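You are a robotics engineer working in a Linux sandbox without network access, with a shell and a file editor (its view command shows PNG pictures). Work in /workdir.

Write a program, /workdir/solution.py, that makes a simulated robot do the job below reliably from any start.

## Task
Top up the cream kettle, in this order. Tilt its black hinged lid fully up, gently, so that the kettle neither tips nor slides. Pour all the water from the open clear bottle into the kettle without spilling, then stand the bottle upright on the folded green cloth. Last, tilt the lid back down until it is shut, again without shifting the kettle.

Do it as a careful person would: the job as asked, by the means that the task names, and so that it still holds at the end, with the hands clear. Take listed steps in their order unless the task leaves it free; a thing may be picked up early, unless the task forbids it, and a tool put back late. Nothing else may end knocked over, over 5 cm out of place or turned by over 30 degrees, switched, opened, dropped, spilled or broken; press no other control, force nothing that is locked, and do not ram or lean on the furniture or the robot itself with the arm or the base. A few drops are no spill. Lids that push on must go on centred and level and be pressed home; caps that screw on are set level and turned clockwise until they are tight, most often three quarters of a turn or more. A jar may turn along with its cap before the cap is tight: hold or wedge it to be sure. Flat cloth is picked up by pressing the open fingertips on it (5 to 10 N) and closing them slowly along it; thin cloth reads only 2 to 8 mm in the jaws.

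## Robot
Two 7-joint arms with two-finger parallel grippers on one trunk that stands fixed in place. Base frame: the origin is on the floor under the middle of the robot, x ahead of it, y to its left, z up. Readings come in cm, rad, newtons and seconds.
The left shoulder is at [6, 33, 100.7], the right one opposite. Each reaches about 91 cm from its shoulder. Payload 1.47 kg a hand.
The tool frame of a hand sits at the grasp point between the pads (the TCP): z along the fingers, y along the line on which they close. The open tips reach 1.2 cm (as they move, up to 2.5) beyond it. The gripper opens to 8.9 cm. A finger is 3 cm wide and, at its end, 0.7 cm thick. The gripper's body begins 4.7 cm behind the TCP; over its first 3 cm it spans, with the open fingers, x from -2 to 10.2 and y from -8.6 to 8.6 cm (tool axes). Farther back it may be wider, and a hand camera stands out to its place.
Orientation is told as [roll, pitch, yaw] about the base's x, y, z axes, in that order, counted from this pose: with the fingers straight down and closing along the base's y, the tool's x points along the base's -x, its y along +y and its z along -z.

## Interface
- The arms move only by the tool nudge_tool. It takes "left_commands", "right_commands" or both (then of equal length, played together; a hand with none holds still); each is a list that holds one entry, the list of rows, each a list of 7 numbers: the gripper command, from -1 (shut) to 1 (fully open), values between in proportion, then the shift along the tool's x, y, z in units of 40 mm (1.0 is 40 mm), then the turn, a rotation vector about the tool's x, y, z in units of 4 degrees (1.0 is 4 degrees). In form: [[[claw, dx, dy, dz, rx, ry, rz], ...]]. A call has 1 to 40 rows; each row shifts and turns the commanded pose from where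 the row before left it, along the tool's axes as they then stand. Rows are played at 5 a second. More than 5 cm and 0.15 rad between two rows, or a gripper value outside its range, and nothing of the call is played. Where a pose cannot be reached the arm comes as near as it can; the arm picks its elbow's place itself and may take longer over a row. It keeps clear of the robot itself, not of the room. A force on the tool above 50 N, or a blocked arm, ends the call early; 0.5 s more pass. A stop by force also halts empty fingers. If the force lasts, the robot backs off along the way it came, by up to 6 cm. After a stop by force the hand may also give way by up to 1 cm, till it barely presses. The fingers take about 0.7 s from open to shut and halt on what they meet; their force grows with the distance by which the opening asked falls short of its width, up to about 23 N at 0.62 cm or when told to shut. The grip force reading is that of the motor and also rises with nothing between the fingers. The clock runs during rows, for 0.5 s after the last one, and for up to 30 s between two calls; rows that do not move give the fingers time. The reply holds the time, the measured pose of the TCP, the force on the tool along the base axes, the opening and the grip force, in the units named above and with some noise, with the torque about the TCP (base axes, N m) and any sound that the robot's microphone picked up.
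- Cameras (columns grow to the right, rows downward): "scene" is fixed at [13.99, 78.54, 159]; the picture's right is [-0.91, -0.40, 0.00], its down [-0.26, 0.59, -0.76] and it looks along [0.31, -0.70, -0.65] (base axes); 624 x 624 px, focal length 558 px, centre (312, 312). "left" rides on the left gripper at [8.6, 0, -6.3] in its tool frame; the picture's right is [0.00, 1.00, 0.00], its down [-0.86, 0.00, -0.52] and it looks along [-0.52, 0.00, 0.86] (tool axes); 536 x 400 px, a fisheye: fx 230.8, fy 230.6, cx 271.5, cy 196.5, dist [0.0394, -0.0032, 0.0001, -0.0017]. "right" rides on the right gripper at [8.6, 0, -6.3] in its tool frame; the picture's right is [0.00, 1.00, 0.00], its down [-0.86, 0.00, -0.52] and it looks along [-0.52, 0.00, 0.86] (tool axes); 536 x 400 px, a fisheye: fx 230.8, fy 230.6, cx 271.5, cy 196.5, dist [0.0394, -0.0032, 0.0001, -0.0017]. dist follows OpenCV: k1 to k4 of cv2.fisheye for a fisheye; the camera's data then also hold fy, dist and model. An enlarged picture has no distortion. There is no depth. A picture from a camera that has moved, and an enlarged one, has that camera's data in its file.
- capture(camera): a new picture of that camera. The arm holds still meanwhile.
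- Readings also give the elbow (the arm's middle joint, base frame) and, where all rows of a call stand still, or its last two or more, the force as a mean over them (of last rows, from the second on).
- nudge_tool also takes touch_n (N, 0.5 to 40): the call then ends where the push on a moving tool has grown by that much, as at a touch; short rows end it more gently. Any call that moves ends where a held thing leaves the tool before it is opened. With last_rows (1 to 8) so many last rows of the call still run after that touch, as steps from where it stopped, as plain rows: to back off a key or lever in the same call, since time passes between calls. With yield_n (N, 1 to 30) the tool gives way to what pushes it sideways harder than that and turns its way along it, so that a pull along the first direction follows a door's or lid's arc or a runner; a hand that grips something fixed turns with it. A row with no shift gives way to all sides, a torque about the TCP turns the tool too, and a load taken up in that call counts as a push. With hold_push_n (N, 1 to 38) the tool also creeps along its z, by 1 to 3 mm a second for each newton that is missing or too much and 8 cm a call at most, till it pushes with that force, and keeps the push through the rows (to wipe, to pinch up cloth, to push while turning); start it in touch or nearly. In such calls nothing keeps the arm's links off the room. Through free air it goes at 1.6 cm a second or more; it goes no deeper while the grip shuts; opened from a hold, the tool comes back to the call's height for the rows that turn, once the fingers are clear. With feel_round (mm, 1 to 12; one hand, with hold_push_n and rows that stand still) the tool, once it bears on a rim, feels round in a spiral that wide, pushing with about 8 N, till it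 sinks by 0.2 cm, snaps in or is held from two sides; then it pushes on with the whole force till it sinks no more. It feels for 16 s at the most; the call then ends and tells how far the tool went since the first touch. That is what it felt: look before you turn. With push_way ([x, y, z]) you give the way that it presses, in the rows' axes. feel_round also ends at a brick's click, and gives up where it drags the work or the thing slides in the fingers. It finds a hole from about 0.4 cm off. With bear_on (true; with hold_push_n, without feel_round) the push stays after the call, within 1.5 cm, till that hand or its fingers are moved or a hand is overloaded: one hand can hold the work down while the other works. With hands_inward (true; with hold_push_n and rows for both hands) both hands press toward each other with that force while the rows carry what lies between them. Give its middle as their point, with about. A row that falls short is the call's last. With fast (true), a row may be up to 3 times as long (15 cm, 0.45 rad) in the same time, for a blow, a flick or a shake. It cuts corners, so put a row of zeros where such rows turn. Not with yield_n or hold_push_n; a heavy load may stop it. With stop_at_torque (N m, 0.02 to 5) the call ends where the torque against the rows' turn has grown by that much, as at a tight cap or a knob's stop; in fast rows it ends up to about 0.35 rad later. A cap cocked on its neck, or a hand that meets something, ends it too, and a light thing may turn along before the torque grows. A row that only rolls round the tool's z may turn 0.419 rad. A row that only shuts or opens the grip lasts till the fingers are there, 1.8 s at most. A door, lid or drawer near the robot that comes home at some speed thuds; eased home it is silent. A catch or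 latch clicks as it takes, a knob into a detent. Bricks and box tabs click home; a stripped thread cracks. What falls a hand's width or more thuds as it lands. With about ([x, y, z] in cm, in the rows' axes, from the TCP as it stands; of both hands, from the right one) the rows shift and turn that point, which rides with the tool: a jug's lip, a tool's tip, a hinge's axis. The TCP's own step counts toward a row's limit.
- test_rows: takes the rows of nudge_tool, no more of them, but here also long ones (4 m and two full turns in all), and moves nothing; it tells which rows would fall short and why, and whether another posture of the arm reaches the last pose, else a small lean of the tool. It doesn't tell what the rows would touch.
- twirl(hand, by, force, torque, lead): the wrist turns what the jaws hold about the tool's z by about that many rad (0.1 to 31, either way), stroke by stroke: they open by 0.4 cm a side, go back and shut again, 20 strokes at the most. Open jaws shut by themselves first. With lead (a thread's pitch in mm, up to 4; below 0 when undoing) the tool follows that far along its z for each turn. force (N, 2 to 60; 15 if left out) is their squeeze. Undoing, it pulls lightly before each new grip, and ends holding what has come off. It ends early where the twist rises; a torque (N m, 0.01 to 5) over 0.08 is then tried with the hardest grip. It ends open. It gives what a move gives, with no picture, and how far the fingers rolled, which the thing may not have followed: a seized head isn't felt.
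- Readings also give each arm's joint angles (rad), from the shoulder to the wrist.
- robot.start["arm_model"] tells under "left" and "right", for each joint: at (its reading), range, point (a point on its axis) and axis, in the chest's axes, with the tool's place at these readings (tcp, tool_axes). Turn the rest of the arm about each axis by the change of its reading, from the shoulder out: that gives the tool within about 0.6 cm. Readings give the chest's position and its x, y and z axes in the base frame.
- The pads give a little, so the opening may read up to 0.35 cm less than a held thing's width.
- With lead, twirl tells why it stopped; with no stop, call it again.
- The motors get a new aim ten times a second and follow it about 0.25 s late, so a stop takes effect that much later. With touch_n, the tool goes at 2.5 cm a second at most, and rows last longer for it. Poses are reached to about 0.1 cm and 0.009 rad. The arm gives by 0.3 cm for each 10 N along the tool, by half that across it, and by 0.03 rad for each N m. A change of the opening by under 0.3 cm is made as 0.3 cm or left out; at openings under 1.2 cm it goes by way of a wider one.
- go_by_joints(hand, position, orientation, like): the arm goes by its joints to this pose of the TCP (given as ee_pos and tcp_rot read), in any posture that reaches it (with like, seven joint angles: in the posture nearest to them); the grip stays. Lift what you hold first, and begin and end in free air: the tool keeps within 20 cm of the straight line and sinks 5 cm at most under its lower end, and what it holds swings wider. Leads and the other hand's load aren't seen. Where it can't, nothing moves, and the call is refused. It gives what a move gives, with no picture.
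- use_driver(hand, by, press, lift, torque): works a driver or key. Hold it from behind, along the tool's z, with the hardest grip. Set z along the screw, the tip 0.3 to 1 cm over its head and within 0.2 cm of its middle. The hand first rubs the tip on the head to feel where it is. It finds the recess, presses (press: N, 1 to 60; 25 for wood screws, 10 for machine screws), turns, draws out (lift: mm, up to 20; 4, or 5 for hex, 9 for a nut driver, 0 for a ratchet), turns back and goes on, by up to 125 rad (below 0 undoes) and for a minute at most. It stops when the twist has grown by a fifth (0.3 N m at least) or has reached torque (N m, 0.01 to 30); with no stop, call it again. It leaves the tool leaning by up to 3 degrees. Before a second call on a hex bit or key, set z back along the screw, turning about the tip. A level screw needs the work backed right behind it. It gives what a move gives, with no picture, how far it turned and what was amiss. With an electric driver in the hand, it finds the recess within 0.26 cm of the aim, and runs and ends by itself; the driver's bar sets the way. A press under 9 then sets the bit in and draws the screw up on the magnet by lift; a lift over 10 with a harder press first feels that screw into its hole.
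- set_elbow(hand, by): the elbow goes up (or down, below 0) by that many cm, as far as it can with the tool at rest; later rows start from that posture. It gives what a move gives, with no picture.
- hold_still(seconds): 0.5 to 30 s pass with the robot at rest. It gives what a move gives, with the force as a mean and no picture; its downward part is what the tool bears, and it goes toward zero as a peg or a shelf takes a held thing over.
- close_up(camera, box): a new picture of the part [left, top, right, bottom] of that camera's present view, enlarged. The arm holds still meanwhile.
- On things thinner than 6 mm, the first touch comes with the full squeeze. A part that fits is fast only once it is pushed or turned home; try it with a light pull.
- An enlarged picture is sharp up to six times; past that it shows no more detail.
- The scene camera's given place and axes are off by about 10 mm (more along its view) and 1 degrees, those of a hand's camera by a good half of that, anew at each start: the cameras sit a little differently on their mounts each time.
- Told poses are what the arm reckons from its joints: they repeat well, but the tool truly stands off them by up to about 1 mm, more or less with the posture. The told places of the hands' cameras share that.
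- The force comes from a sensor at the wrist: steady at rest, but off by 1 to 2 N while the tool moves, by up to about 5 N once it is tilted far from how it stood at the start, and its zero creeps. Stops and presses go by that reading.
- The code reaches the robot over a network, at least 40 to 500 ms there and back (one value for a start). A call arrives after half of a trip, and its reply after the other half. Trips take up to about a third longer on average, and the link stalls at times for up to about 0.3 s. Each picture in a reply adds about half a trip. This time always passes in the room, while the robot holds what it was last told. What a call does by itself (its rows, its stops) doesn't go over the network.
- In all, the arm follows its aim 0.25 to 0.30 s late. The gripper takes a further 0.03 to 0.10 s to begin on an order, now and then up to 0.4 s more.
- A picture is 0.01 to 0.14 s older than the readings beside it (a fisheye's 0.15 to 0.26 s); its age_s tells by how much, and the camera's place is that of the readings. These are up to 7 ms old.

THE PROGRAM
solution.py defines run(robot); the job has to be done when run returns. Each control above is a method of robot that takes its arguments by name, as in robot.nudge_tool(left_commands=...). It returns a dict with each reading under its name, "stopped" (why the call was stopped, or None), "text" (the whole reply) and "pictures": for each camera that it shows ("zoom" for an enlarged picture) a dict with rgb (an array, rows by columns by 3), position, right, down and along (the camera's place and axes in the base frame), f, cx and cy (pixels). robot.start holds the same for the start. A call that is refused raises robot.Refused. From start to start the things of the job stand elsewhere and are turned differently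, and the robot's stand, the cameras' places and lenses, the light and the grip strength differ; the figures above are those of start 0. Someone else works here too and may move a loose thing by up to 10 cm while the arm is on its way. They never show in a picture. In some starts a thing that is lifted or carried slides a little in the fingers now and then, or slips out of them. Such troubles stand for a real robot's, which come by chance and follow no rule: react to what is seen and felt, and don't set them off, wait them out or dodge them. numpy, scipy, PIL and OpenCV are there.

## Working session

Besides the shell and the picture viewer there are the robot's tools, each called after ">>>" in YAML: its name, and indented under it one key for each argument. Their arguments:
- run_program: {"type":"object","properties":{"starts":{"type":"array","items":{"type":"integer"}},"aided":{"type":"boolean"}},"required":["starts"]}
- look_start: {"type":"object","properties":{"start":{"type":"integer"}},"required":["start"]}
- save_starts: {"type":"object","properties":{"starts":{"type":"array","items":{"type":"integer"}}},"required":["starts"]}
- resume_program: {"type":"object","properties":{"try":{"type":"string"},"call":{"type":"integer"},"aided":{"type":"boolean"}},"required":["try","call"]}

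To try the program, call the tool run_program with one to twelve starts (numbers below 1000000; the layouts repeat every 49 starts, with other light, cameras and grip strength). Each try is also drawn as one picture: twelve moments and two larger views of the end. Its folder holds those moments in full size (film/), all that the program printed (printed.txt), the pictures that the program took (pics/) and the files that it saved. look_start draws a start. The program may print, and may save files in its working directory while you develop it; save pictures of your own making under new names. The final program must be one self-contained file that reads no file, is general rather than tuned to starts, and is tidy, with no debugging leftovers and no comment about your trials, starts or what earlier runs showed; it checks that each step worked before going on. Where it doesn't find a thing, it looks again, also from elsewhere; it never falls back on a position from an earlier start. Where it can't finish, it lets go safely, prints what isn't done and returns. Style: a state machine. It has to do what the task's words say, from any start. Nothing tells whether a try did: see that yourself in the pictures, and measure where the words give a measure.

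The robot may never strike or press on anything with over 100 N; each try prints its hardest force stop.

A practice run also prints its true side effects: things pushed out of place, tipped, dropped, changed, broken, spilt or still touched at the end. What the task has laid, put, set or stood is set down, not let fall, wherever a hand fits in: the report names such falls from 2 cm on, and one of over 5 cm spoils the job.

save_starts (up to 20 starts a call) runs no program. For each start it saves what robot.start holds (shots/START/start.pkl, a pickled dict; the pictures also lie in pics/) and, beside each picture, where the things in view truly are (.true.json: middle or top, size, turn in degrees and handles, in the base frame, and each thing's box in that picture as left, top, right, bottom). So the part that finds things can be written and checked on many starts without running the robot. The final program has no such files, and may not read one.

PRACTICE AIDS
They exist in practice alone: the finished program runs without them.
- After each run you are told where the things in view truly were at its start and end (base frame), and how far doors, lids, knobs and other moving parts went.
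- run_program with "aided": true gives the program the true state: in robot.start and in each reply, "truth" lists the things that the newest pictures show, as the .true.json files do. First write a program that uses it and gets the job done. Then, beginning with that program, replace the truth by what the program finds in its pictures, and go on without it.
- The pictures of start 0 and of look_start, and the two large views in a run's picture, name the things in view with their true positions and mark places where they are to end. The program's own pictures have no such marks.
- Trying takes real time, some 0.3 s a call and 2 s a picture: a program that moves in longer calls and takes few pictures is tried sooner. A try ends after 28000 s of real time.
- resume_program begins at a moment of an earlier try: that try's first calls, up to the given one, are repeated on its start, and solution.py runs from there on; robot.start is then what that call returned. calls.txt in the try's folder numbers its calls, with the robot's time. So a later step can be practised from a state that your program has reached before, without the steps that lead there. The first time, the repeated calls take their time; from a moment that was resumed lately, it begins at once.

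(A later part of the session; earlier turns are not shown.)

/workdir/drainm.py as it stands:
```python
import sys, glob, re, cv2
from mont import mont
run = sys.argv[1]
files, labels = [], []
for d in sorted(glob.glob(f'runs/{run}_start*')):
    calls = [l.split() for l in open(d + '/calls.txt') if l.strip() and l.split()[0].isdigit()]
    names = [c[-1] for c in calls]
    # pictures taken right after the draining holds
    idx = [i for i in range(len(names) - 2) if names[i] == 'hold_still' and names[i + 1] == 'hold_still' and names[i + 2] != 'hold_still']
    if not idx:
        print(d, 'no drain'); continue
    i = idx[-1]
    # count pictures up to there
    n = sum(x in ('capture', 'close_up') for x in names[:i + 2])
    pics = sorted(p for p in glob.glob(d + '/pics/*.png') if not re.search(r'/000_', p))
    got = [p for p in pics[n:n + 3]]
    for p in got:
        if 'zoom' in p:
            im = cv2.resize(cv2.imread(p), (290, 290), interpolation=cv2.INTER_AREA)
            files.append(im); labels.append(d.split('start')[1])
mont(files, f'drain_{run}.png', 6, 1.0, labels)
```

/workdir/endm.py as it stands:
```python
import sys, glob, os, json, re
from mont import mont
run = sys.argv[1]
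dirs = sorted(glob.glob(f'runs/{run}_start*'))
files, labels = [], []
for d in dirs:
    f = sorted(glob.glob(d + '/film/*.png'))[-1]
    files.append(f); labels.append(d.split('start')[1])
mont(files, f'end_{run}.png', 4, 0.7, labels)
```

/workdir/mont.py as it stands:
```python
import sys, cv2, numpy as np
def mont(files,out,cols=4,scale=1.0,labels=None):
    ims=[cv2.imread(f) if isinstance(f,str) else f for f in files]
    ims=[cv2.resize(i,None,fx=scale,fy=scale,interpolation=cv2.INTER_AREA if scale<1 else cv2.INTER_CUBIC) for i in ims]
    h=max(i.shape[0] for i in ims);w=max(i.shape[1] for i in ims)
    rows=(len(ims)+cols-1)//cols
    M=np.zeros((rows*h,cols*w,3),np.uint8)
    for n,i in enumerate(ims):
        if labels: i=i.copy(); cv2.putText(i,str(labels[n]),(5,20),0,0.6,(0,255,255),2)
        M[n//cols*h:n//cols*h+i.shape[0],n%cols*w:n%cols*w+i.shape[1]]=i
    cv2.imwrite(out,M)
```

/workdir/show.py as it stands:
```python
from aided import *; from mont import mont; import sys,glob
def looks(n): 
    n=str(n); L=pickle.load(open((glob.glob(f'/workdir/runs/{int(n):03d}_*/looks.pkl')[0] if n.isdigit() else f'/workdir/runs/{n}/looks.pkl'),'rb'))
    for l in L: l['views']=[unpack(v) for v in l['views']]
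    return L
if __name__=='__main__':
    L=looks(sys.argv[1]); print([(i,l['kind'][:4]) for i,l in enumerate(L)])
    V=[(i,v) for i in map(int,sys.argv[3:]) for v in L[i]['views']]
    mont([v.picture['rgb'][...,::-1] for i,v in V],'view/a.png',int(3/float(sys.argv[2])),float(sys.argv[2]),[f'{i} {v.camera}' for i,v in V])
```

View /workdir/end_045.png

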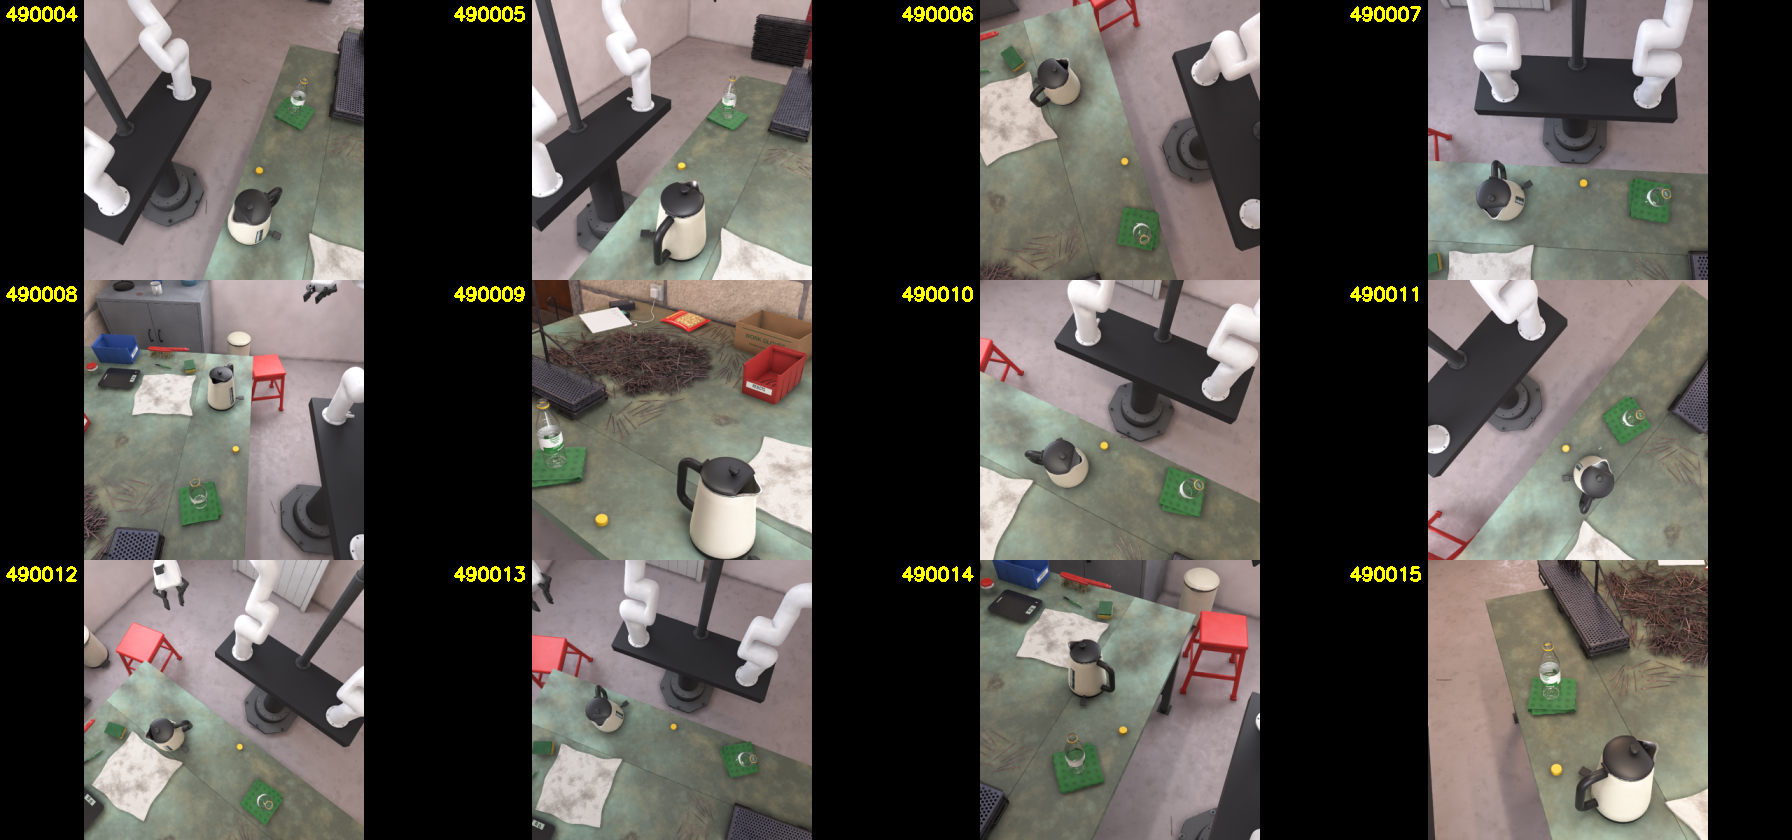

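View /workdir/drain_045.png

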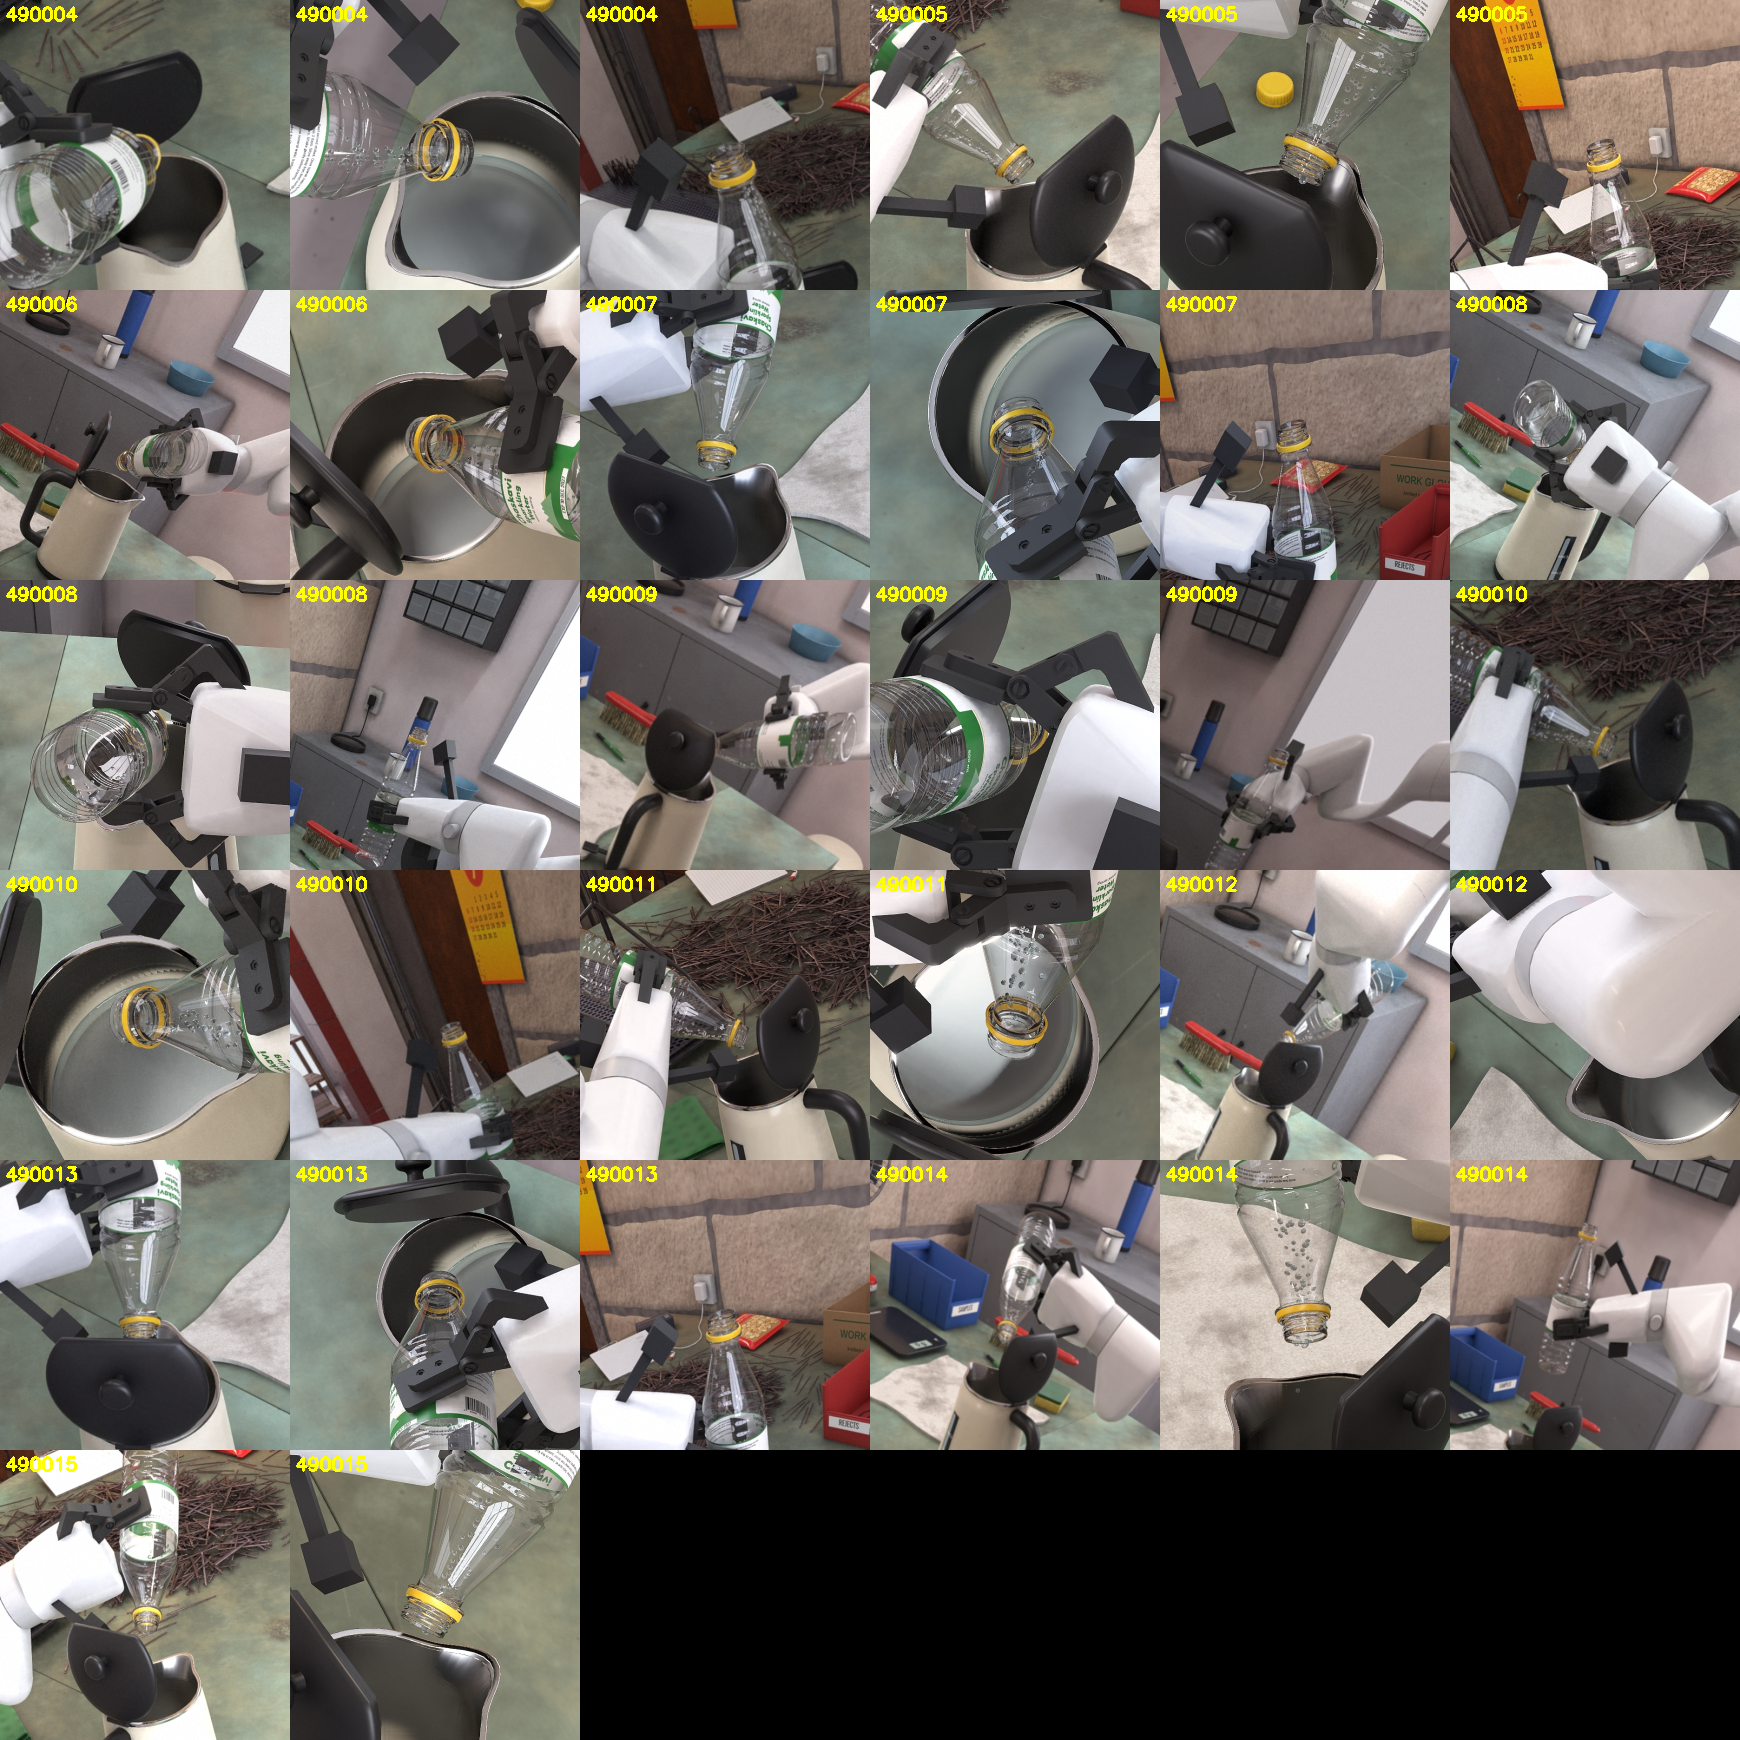

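>>> run_program:
  starts: [735016,735017,735021,735022,735023,735024,735025,735026,735027,735028,735029,735030]

```text
start 735016: the program ran to its end; ended at 549 s after 316 calls; force stops 0; side effects: none; picture: runs/046_start735016/film.png
truly, at the start (base frame, cm): kettle lid middle [64.8, -36.2, 95.9], turned to -0.0 degrees (shut 0.0, open 82.0); water bottle middle [67.3, -4.5, 86.6], turned 89.0 degrees; kettle middle [62.1, -36.0, 85.8], turned 176.0 degrees; folded cleaning cloth middle [70.7, 21.2, 77.0], turned 147.0 degrees
truly, at the end (base frame, cm): kettle lid middle [64.8, -36.3, 95.9], turned to -0.0 degrees (shut 0.0, open 82.0); water bottle middle [70.8, 21.0, 88.7], turned 134.0 degrees; kettle middle [62.0, -36.0, 85.8], turned 176.0 degrees; folded cleaning cloth middle [70.7, 21.2, 77.0], turned 147.0 degrees
truly, parts that move: kettle lid turns from 0 (shut) to 82 (open) degrees: -0 at the start, -0 to 82 on the way, -0 at the end; kettle switch turns from 0 (shut) to 14 (open) degrees: -0 at the start, -0 to -0 on the way, 0 at the end
0 s: survey the bench
68 s: see what is left to do
68 s: tilt the lid up
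188 s: see what is left to do
194 s: take the bottle
267 s: pour the water into the kettle
325 s: stand the bottle down
373 s: see what is left to do
388 s: tilt the lid shut
528 s: see what is left to do
The kettle is topped up and shut, and the bottle stands on the cloth.

start 735017: the program ran to its end; ended at 617 s after 404 calls; force stops 0; side effects: none; picture: runs/046_start735017/film.png
truly, at the start (base frame, cm): kettle lid middle [60.5, -35.0, 95.9], turned to -0.0 degrees (shut 0.0, open 82.0); water bottle middle [52.9, 19.5, 86.6], turned -59.0 degrees; kettle middle [61.5, -37.6, 85.8], turned -68.0 degrees; folded cleaning cloth middle [60.5, 42.8, 77.0], turned -42.0 degrees
truly, at the end (base frame, cm): kettle lid middle [60.5, -35.1, 95.9], turned to -0.0 degrees (shut 0.0, open 82.0); water bottle middle [60.2, 42.1, 88.7], turned -57.0 degrees; kettle middle [61.4, -37.7, 85.8], turned -68.0 degrees; folded cleaning cloth middle [60.5, 42.8, 77.0], turned -42.0 degrees
truly, parts that move: kettle lid turns from 0 (shut) to 82 (open) degrees: -0 at the start, -0 to 82 on the way, -0 at the end; kettle switch turns from 0 (shut) to 14 (open) degrees: -0 at the start, -0 to -0 on the way, 0 at the end
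0 s: survey the bench
56 s: see what is left to do
56 s: tilt the lid up
162 s: see what is left to do
169 s: take the bottle
236 s: pour the water into the kettle
  the bottle or the kettle has shifted too far for this way of pouring
249 s: get clear
256 s: see what is left to do
256 s: pour the water into the kettle
  the bottle has slid down to its shoulder and is taken anew
256 s: stand the bottle down
308 s: see what is left to do
319 s: take the bottle
383 s: pour the water into the kettle
441 s: stand the bottle down
483 s: see what is left to do
494 s: tilt the lid shut
602 s: see what is left to do
The kettle is topped up and shut, and the bottle stands on the cloth.

start 735021: the program ran to its end; ended at 583 s after 370 calls; force stops 0; side effects: none; picture: runs/046_start735021/film.png
truly, at the start (base frame, cm): kettle lid middle [74.5, -17.5, 96.1], turned to -0.0 degrees (shut 0.0, open 82.0); water bottle middle [73.7, 18.5, 86.6], turned 20.0 degrees; kettle middle [72.0, -17.2, 85.9], turned 176.0 degrees; folded cleaning cloth middle [61.4, 44.7, 77.0], turned -22.0 degrees
truly, at the end (base frame, cm): kettle lid middle [74.5, -17.5, 96.1], turned to -0.0 degrees (shut 0.0, open 82.0); water bottle middle [61.4, 44.9, 88.7], turned 21.0 degrees; kettle middle [72.0, -17.2, 85.9], turned 176.0 degrees; folded cleaning cloth middle [61.4, 44.7, 77.0], turned -22.0 degrees
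truly, parts that move: kettle lid turns from 0 (shut) to 82 (open) degrees: -0 at the start, -0 to 82 on the way, -0 at the end; kettle switch turns from 0 (shut) to 14 (open) degrees: 0 at the start, 0 to 0 on the way, 0 at the end
0 s: survey the bench
57 s: see what is left to do
57 s: tilt the lid up
176 s: see what is left to do
182 s: take the bottle
251 s: pour the water into the kettle
307 s: stand the bottle down
350 s: see what is left to do
356 s: take the bottle
415 s: stand the bottle down
454 s: see what is left to do
458 s: tilt the lid shut
564 s: see what is left to do
The kettle is topped up and shut, and the bottle stands on the cloth.

start 735022: the program ran to its end; ended at 487 s after 310 calls; force stops 0; side effects: none; picture: runs/046_start735022/film.png
truly, at the start (base frame, cm): kettle lid middle [76.5, -5.3, 95.9], turned to -0.0 degrees (shut 0.0, open 82.0); water bottle middle [73.9, 23.8, 86.6], turned 159.0 degrees; kettle middle [73.8, -4.4, 85.8], turned 163.0 degrees; folded cleaning cloth middle [57.0, 35.7, 77.0], turned -7.0 degrees
truly, at the end (base frame, cm): kettle lid middle [76.4, -5.2, 95.9], turned to -0.0 degrees (shut 0.0, open 82.0); water bottle middle [57.0, 36.2, 88.7], turned 153.0 degrees; kettle middle [73.7, -4.4, 85.8], turned 163.0 degrees; folded cleaning cloth middle [57.0, 35.7, 77.0], turned -7.0 degrees
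truly, parts that move: kettle lid turns from 0 (shut) to 82 (open) degrees: -0 at the start, -0 to 82 on the way, -0 at the end; kettle switch turns from 0 (shut) to 14 (open) degrees: -0 at the start, -0 to -0 on the way, 0 at the end
0 s: survey the bench
62 s: see what is left to do
62 s: tilt the lid up
178 s: see what is left to do
188 s: take the bottle
269 s: pour the water into the kettle
322 s: stand the bottle down
364 s: see what is left to do
367 s: tilt the lid shut
472 s: see what is left to do
The kettle is topped up and shut, and the bottle stands on the cloth.

start 735023: the program ran to its end; ended at 436 s after 315 calls; force stops 0; side effects: none; picture: runs/046_start735023/film.png
truly, at the start (base frame, cm): kettle lid middle [75.3, -20.4, 96.1], turned to -0.0 degrees (shut 0.0, open 82.0); water bottle middle [70.0, 21.4, 86.6], turned 175.0 degrees; kettle middle [73.5, -22.2, 85.9], turned -137.0 degrees; folded cleaning cloth middle [55.8, 39.3, 77.0], turned -128.0 degrees
truly, at the end (base frame, cm): kettle lid middle [75.3, -20.4, 96.1], turned to -0.0 degrees (shut 0.0, open 82.0); water bottle middle [55.9, 39.0, 88.7], turned 113.0 degrees; kettle middle [73.5, -22.2, 85.9], turned -137.0 degrees; folded cleaning cloth middle [55.8, 39.3, 77.0], turned -128.0 degrees
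truly, parts that move: kettle lid turns from 0 (shut) to 82 (open) degrees: -0 at the start, -0 to 82 on the way, -0 at the end; kettle switch turns from 0 (shut) to 14 (open) degrees: 0 at the start, 0 to 0 on the way, 0 at the end
0 s: survey the bench
59 s: see what is left to do
59 s: tilt the lid up
166 s: see what is left to do
172 s: take the bottle
230 s: pour the water into the kettle
287 s: stand the bottle down
329 s: see what is left to do
332 s: tilt the lid shut
426 s: see what is left to do
The kettle is topped up and shut, and the bottle stands on the cloth.

start 735024: the program ran to its end; ended at 420 s after 305 calls; force stops 0; side effects: none; picture: runs/046_start735024/film.png
truly, at the start (base frame, cm): kettle lid middle [70.0, -22.5, 96.1], turned to -0.0 degrees (shut 0.0, open 82.0); water bottle middle [58.1, -5.1, 86.6], turned 13.0 degrees; kettle middle [67.5, -22.3, 85.9], turned 177.0 degrees; folded cleaning cloth middle [54.3, 22.7, 77.0], turned 178.0 degrees
truly, at the end (base frame, cm): kettle lid middle [70.0, -22.4, 96.0], turned to -0.0 degrees (shut 0.0, open 82.0); water bottle middle [53.9, 22.6, 88.7], turned 60.0 degrees; kettle middle [67.5, -22.3, 85.9], turned 177.0 degrees; folded cleaning cloth middle [54.3, 22.7, 77.0], turned 178.0 degrees
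truly, parts that move: kettle lid turns from 0 (shut) to 82 (open) degrees: -0 at the start, -0 to 82 on the way, -0 at the end; kettle switch turns from 0 (shut) to 14 (open) degrees: 0 at the start, 0 to 0 on the way, 0 at the end
0 s: survey the bench
48 s: see what is left to do
48 s: tilt the lid up
148 s: see what is left to do
152 s: take the bottle
210 s: pour the water into the kettle
257 s: stand the bottle down
294 s: see what is left to do
306 s: tilt the lid shut
404 s: see what is left to do
The kettle is topped up and shut, and the bottle stands on the cloth.

start 735025: the program ran to its end; ended at 418 s after 296 calls; force stops 0; side effects: none; picture: runs/046_start735025/film.png
truly, at the start (base frame, cm): kettle lid middle [56.4, -26.7, 95.9], turned to -0.0 degrees (shut 0.0, open 82.0); water bottle middle [71.3, 3.4, 86.6], turned 63.0 degrees; kettle middle [59.1, -27.7, 85.8], turned -20.0 degrees; folded cleaning cloth middle [56.3, 38.4, 77.0], turned 24.0 degrees
truly, at the end (base frame, cm): kettle lid middle [56.5, -26.7, 95.9], turned to -0.0 degrees (shut 0.0, open 82.0); water bottle middle [56.0, 38.6, 88.7], turned 108.0 degrees; kettle middle [59.1, -27.7, 85.8], turned -20.0 degrees; folded cleaning cloth middle [56.3, 38.4, 77.0], turned 24.0 degrees
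truly, parts that move: kettle lid turns from 0 (shut) to 82 (open) degrees: -0 at the start, -0 to 82 on the way, -0 at the end; kettle switch turns from 0 (shut) to 14 (open) degrees: -0 at the start, -0 to -0 on the way, 0 at the end
0 s: survey the bench
52 s: see what is left to do
52 s: tilt the lid up
158 s: see what is left to do
164 s: take the bottle
222 s: pour the water into the kettle
270 s: stand the bottle down
306 s: see what is left to do
317 s: tilt the lid shut
406 s: see what is left to do
The kettle is topped up and shut, and the bottle stands on the cloth.

start 735026: the program ran to its end; ended at 428 s after 307 calls; force stops 0; side effects: none; picture: runs/046_start735026/film.png
truly, at the start (base frame, cm): kettle lid middle [74.6, -7.5, 95.9], turned to -0.0 degrees (shut 0.0, open 82.0); water bottle middle [67.8, 10.1, 86.6], turned 158.0 degrees; kettle middle [73.7, -10.1, 85.8], turned -109.0 degrees; folded cleaning cloth middle [63.9, 26.3, 77.0], turned 179.0 degrees
truly, at the end (base frame, cm): kettle lid middle [74.6, -7.5, 95.9], turned to -0.0 degrees (shut 0.0, open 82.0); water bottle middle [63.7, 26.0, 88.7], turned -176.0 degrees; kettle middle [73.6, -10.1, 85.8], turned -109.0 degrees; folded cleaning cloth middle [63.9, 26.3, 77.0], turned 179.0 degrees
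truly, parts that move: kettle lid turns from 0 (shut) to 82 (open) degrees: -0 at the start, -0 to 82 on the way, -0 at the end; kettle switch turns from 0 (shut) to 14 (open) degrees: -0 at the start, -0 to -0 on the way, 0 at the end
0 s: survey the bench
51 s: see what is left to do
51 s: tilt the lid up
161 s: see what is left to do
174 s: take the bottle
230 s: pour the water into the kettle
276 s: stand the bottle down
312 s: see what is left to do
323 s: tilt the lid shut
417 s: see what is left to do
The kettle is topped up and shut, and the bottle stands on the cloth.

start 735027: the program ran to its end; ended at 411 s after 303 calls; force stops 0; side effects: none; picture: runs/046_start735027/film.png
truly, at the start (base frame, cm): kettle lid middle [64.2, -35.5, 95.9], turned to -0.0 degrees (shut 0.0, open 82.0); water bottle middle [54.6, 10.5, 86.6], turned 101.0 degrees; kettle middle [66.4, -33.8, 85.8], turned 40.0 degrees; folded cleaning cloth middle [56.3, 32.1, 77.0], turned -1.0 degrees
truly, at the end (base frame, cm): kettle lid middle [64.2, -35.5, 95.9], turned to -0.0 degrees (shut 0.0, open 82.0); water bottle middle [56.2, 32.0, 88.7], turned 117.0 degrees; kettle middle [66.4, -33.7, 85.8], turned 40.0 degrees; folded cleaning cloth middle [56.3, 32.1, 77.0], turned -1.0 degrees
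truly, parts that move: kettle lid turns from 0 (shut) to 82 (open) degrees: -0 at the start, -0 to 82 on the way, -0 at the end; kettle switch turns from 0 (shut) to 14 (open) degrees: -0 at the start, -0 to -0 on the way, 0 at the end
0 s: survey the bench
47 s: see what is left to do
47 s: tilt the lid up
149 s: see what is left to do
154 s: take the bottle
204 s: pour the water into the kettle
256 s: stand the bottle down
296 s: see what is left to do
298 s: tilt the lid shut
394 s: see what is left to do
The kettle is topped up and shut, and the bottle stands on the cloth.

start 735028: the program ran to its end; ended at 479 s after 303 calls; force stops 0; side effects: none; picture: runs/046_start735028/film.png
truly, at the start (base frame, cm): kettle lid middle [55.1, -25.3, 95.9], turned to -0.0 degrees (shut 0.0, open 82.0); water bottle middle [63.9, 8.7, 86.6], turned -27.0 degrees; kettle middle [56.7, -27.7, 85.8], turned -54.0 degrees; folded cleaning cloth middle [60.9, 35.3, 77.0], turned -162.0 degrees
truly, at the end (base frame, cm): kettle lid middle [55.2, -25.4, 95.9], turned to -0.0 degrees (shut 0.0, open 82.0); water bottle middle [61.2, 35.2, 88.7], turned 3.0 degrees; kettle middle [56.7, -27.7, 85.8], turned -55.0 degrees; folded cleaning cloth middle [60.9, 35.3, 77.0], turned -162.0 degrees
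truly, parts that move: kettle lid turns from 0 (shut) to 82 (open) degrees: -0 at the start, -0 to 82 on the way, -0 at the end; kettle switch turns from 0 (shut) to 14 (open) degrees: -0 at the start, -0 to -0 on the way, 0 at the end
0 s: survey the bench
60 s: see what is left to do
60 s: tilt the lid up
172 s: see what is left to do
179 s: take the bottle
247 s: pour the water into the kettle
304 s: stand the bottle down
344 s: see what is left to do
357 s: tilt the lid shut
463 s: see what is left to do
The kettle is topped up and shut, and the bottle stands on the cloth.

start 735029: the program ran to its end; ended at 639 s after 393 calls; force stops 0; side effects: none; picture: runs/046_start735029/film.png
truly, at the start (base frame, cm): kettle lid middle [64.1, -28.5, 95.9], turned to -0.0 degrees (shut 0.0, open 82.0); water bottle middle [63.4, 0.0, 86.6], turned -168.0 degrees; kettle middle [62.3, -26.3, 85.8], turned 131.0 degrees; folded cleaning cloth middle [49.4, 25.0, 77.0], turned -155.0 degrees; lid middle [48.0, 5.0, 76.6], turned -90.0 degrees
truly, at the end (base frame, cm): kettle lid middle [64.1, -28.4, 95.9], turned to -0.0 degrees (shut 0.0, open 82.0); water bottle middle [49.3, 24.9, 88.7], turned -99.0 degrees; kettle middle [62.4, -26.2, 85.8], turned 131.0 degrees; folded cleaning cloth middle [49.4, 25.0, 77.0], turned -155.0 degrees
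truly, parts that move: kettle lid turns from 0 (shut) to 82 (open) degrees: -0 at the start, -0 to 82 on the way, -0 at the end; kettle switch turns from 0 (shut) to 14 (open) degrees: -0 at the start, -0 to -0 on the way, 0 at the end
0 s: survey the bench
65 s: see what is left to do
65 s: tilt the lid up
181 s: see what is left to do
189 s: take the bottle
257 s: pour the water into the kettle
257 s: stand the bottle down
300 s: see what is left to do
314 s: take the bottle
381 s: pour the water into the kettle
454 s: stand the bottle down
504 s: see what is left to do
517 s: tilt the lid shut
626 s: see what is left to do
The kettle is topped up and shut, and the bottle stands on the cloth.

start 735030: the program ran to its end; ended at 493 s after 310 calls; force stops 0; side effects: none; picture: runs/046_start735030/film.png
truly, at the start (base frame, cm): kettle lid middle [65.5, -19.8, 96.0], turned to -0.0 degrees (shut 0.0, open 82.0); water bottle middle [60.5, 0.8, 86.6], turned 133.0 degrees; kettle middle [62.9, -19.4, 85.8], turned 173.0 degrees; folded cleaning cloth middle [52.7, 18.3, 77.0], turned -176.0 degrees
truly, at the end (base frame, cm): kettle lid middle [65.5, -19.8, 96.0], turned to -0.0 degrees (shut 0.0, open 82.0); water bottle middle [52.6, 17.6, 88.7], turned -161.0 degrees; kettle middle [62.8, -19.4, 85.8], turned 173.0 degrees; folded cleaning cloth middle [52.7, 18.3, 77.0], turned -176.0 degrees
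truly, parts that move: kettle lid turns from 0 (shut) to 82 (open) degrees: -0 at the start, -0 to 82 on the way, -0 at the end; kettle switch turns from 0 (shut) to 14 (open) degrees: 0 at the start, 0 to 0 on the way, 0 at the end
0 s: survey the bench
56 s: see what is left to do
56 s: tilt the lid up
163 s: see what is left to do
168 s: take the bottle
242 s: pour the water into the kettle
310 s: stand the bottle down
355 s: see what is left to do
370 s: tilt the lid shut
474 s: see what is left to do
The kettle is topped up and shut, and the bottle stands on the cloth.
```

```bash
cd /workdir; python endm.py 046; python drainm.py 046; cat pv.py; for s in 735017 735029; do echo == $s; ls runs/046_start$s; ls runs/046_start$s/pics | wc -l; head -3 runs/046_start$s/calls.txt | cut -c1-300; done
```

```text
from show import *; from picio import pic
np.set_printoptions(suppress=True,precision=2,linewidth=200)
NOARM=(np.array([[0,0,-500.]]),np.array([1.]))
def views(d):
    out=[]
    for f in sorted(glob.glob(f'/workdir/runs/{d}/pics/*.json')):
        if 'true' in f: continue
        p=pic(f[:-5]); name=f.split('/')[-1][:-5]; cam=name[4:]
        if cam=='zoom': cam=min(last,key=lambda c:norm(np.array(last[c])-p['position']))
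        else: last=dict(locals().get('last',{}),**{cam:p['position']})
        v=View(cam,p,None,NOARM); v.name=name; out.append(v)
    mounts={}
    for v in out:
        C=camera_pose(v.picture)
        if v.camera=='scene': v.carrier=mounts.setdefault('scene',C)
        else:
            wide=mounts.setdefault(v.camera,None)
            if 'zoom' not in v.name: mounts[v.camera]=C
            v.carrier=mounts[v.camera]
    return out
def draw(V,k,a,scale=1.0):
    ims=[]
    for v in V:
        e=Edges(v,k,a,0.5); im=np.ascontiguousarray(v.picture['rgb'][...,::-1]).copy(); ok=(e.strengths*(np.abs(e.offsets)<0.2)).sum(1)>0.2
        print('   ',v.camera,[(int((e.parts==p).sum()),int(ok[e.parts==p].sum())) for p in range(4)])
        for p,o in zip(v.project(carried(k,e.points)),ok): cv2.circle(im,tuple(map(int,p)),2,(0,255,0) if o else (0,0,255),-1)
        ims.append(im)
    mont(ims,'view/a.png',3,scale,[v.name for v in V])
if __name__=='__main__':
    V=views(sys.argv[1]); E,n=mount_errors(V[:10]); print(n,{c:np.r_[place_of(e),D(turn_vector(rot_of(e)))] for c,e in E.items()})
    for v in V: v.error=E[v.camera]
    print([v.name for v in V[10:22]]); P=kettle_places(V[10:13]); print(P)
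    k,a,ag=search_kettle(V[13:16],P[0]); print(place_of(k),D(bearing(k[:3,0])),D(a),ag); draw(V[13:16],k,a)
== 735017
calls.txt
film
film.png
pics
printed.txt
solution.py
340
1 1.4 s go_by_joints
2 3.6 s go_by_joints
3 5.7 s go_by_joints
== 735029
calls.txt
film
film.png
pics
printed.txt
solution.py
292
1 1.6 s go_by_joints
2 3.1 s go_by_joints
3 5.3 s go_by_joints
```

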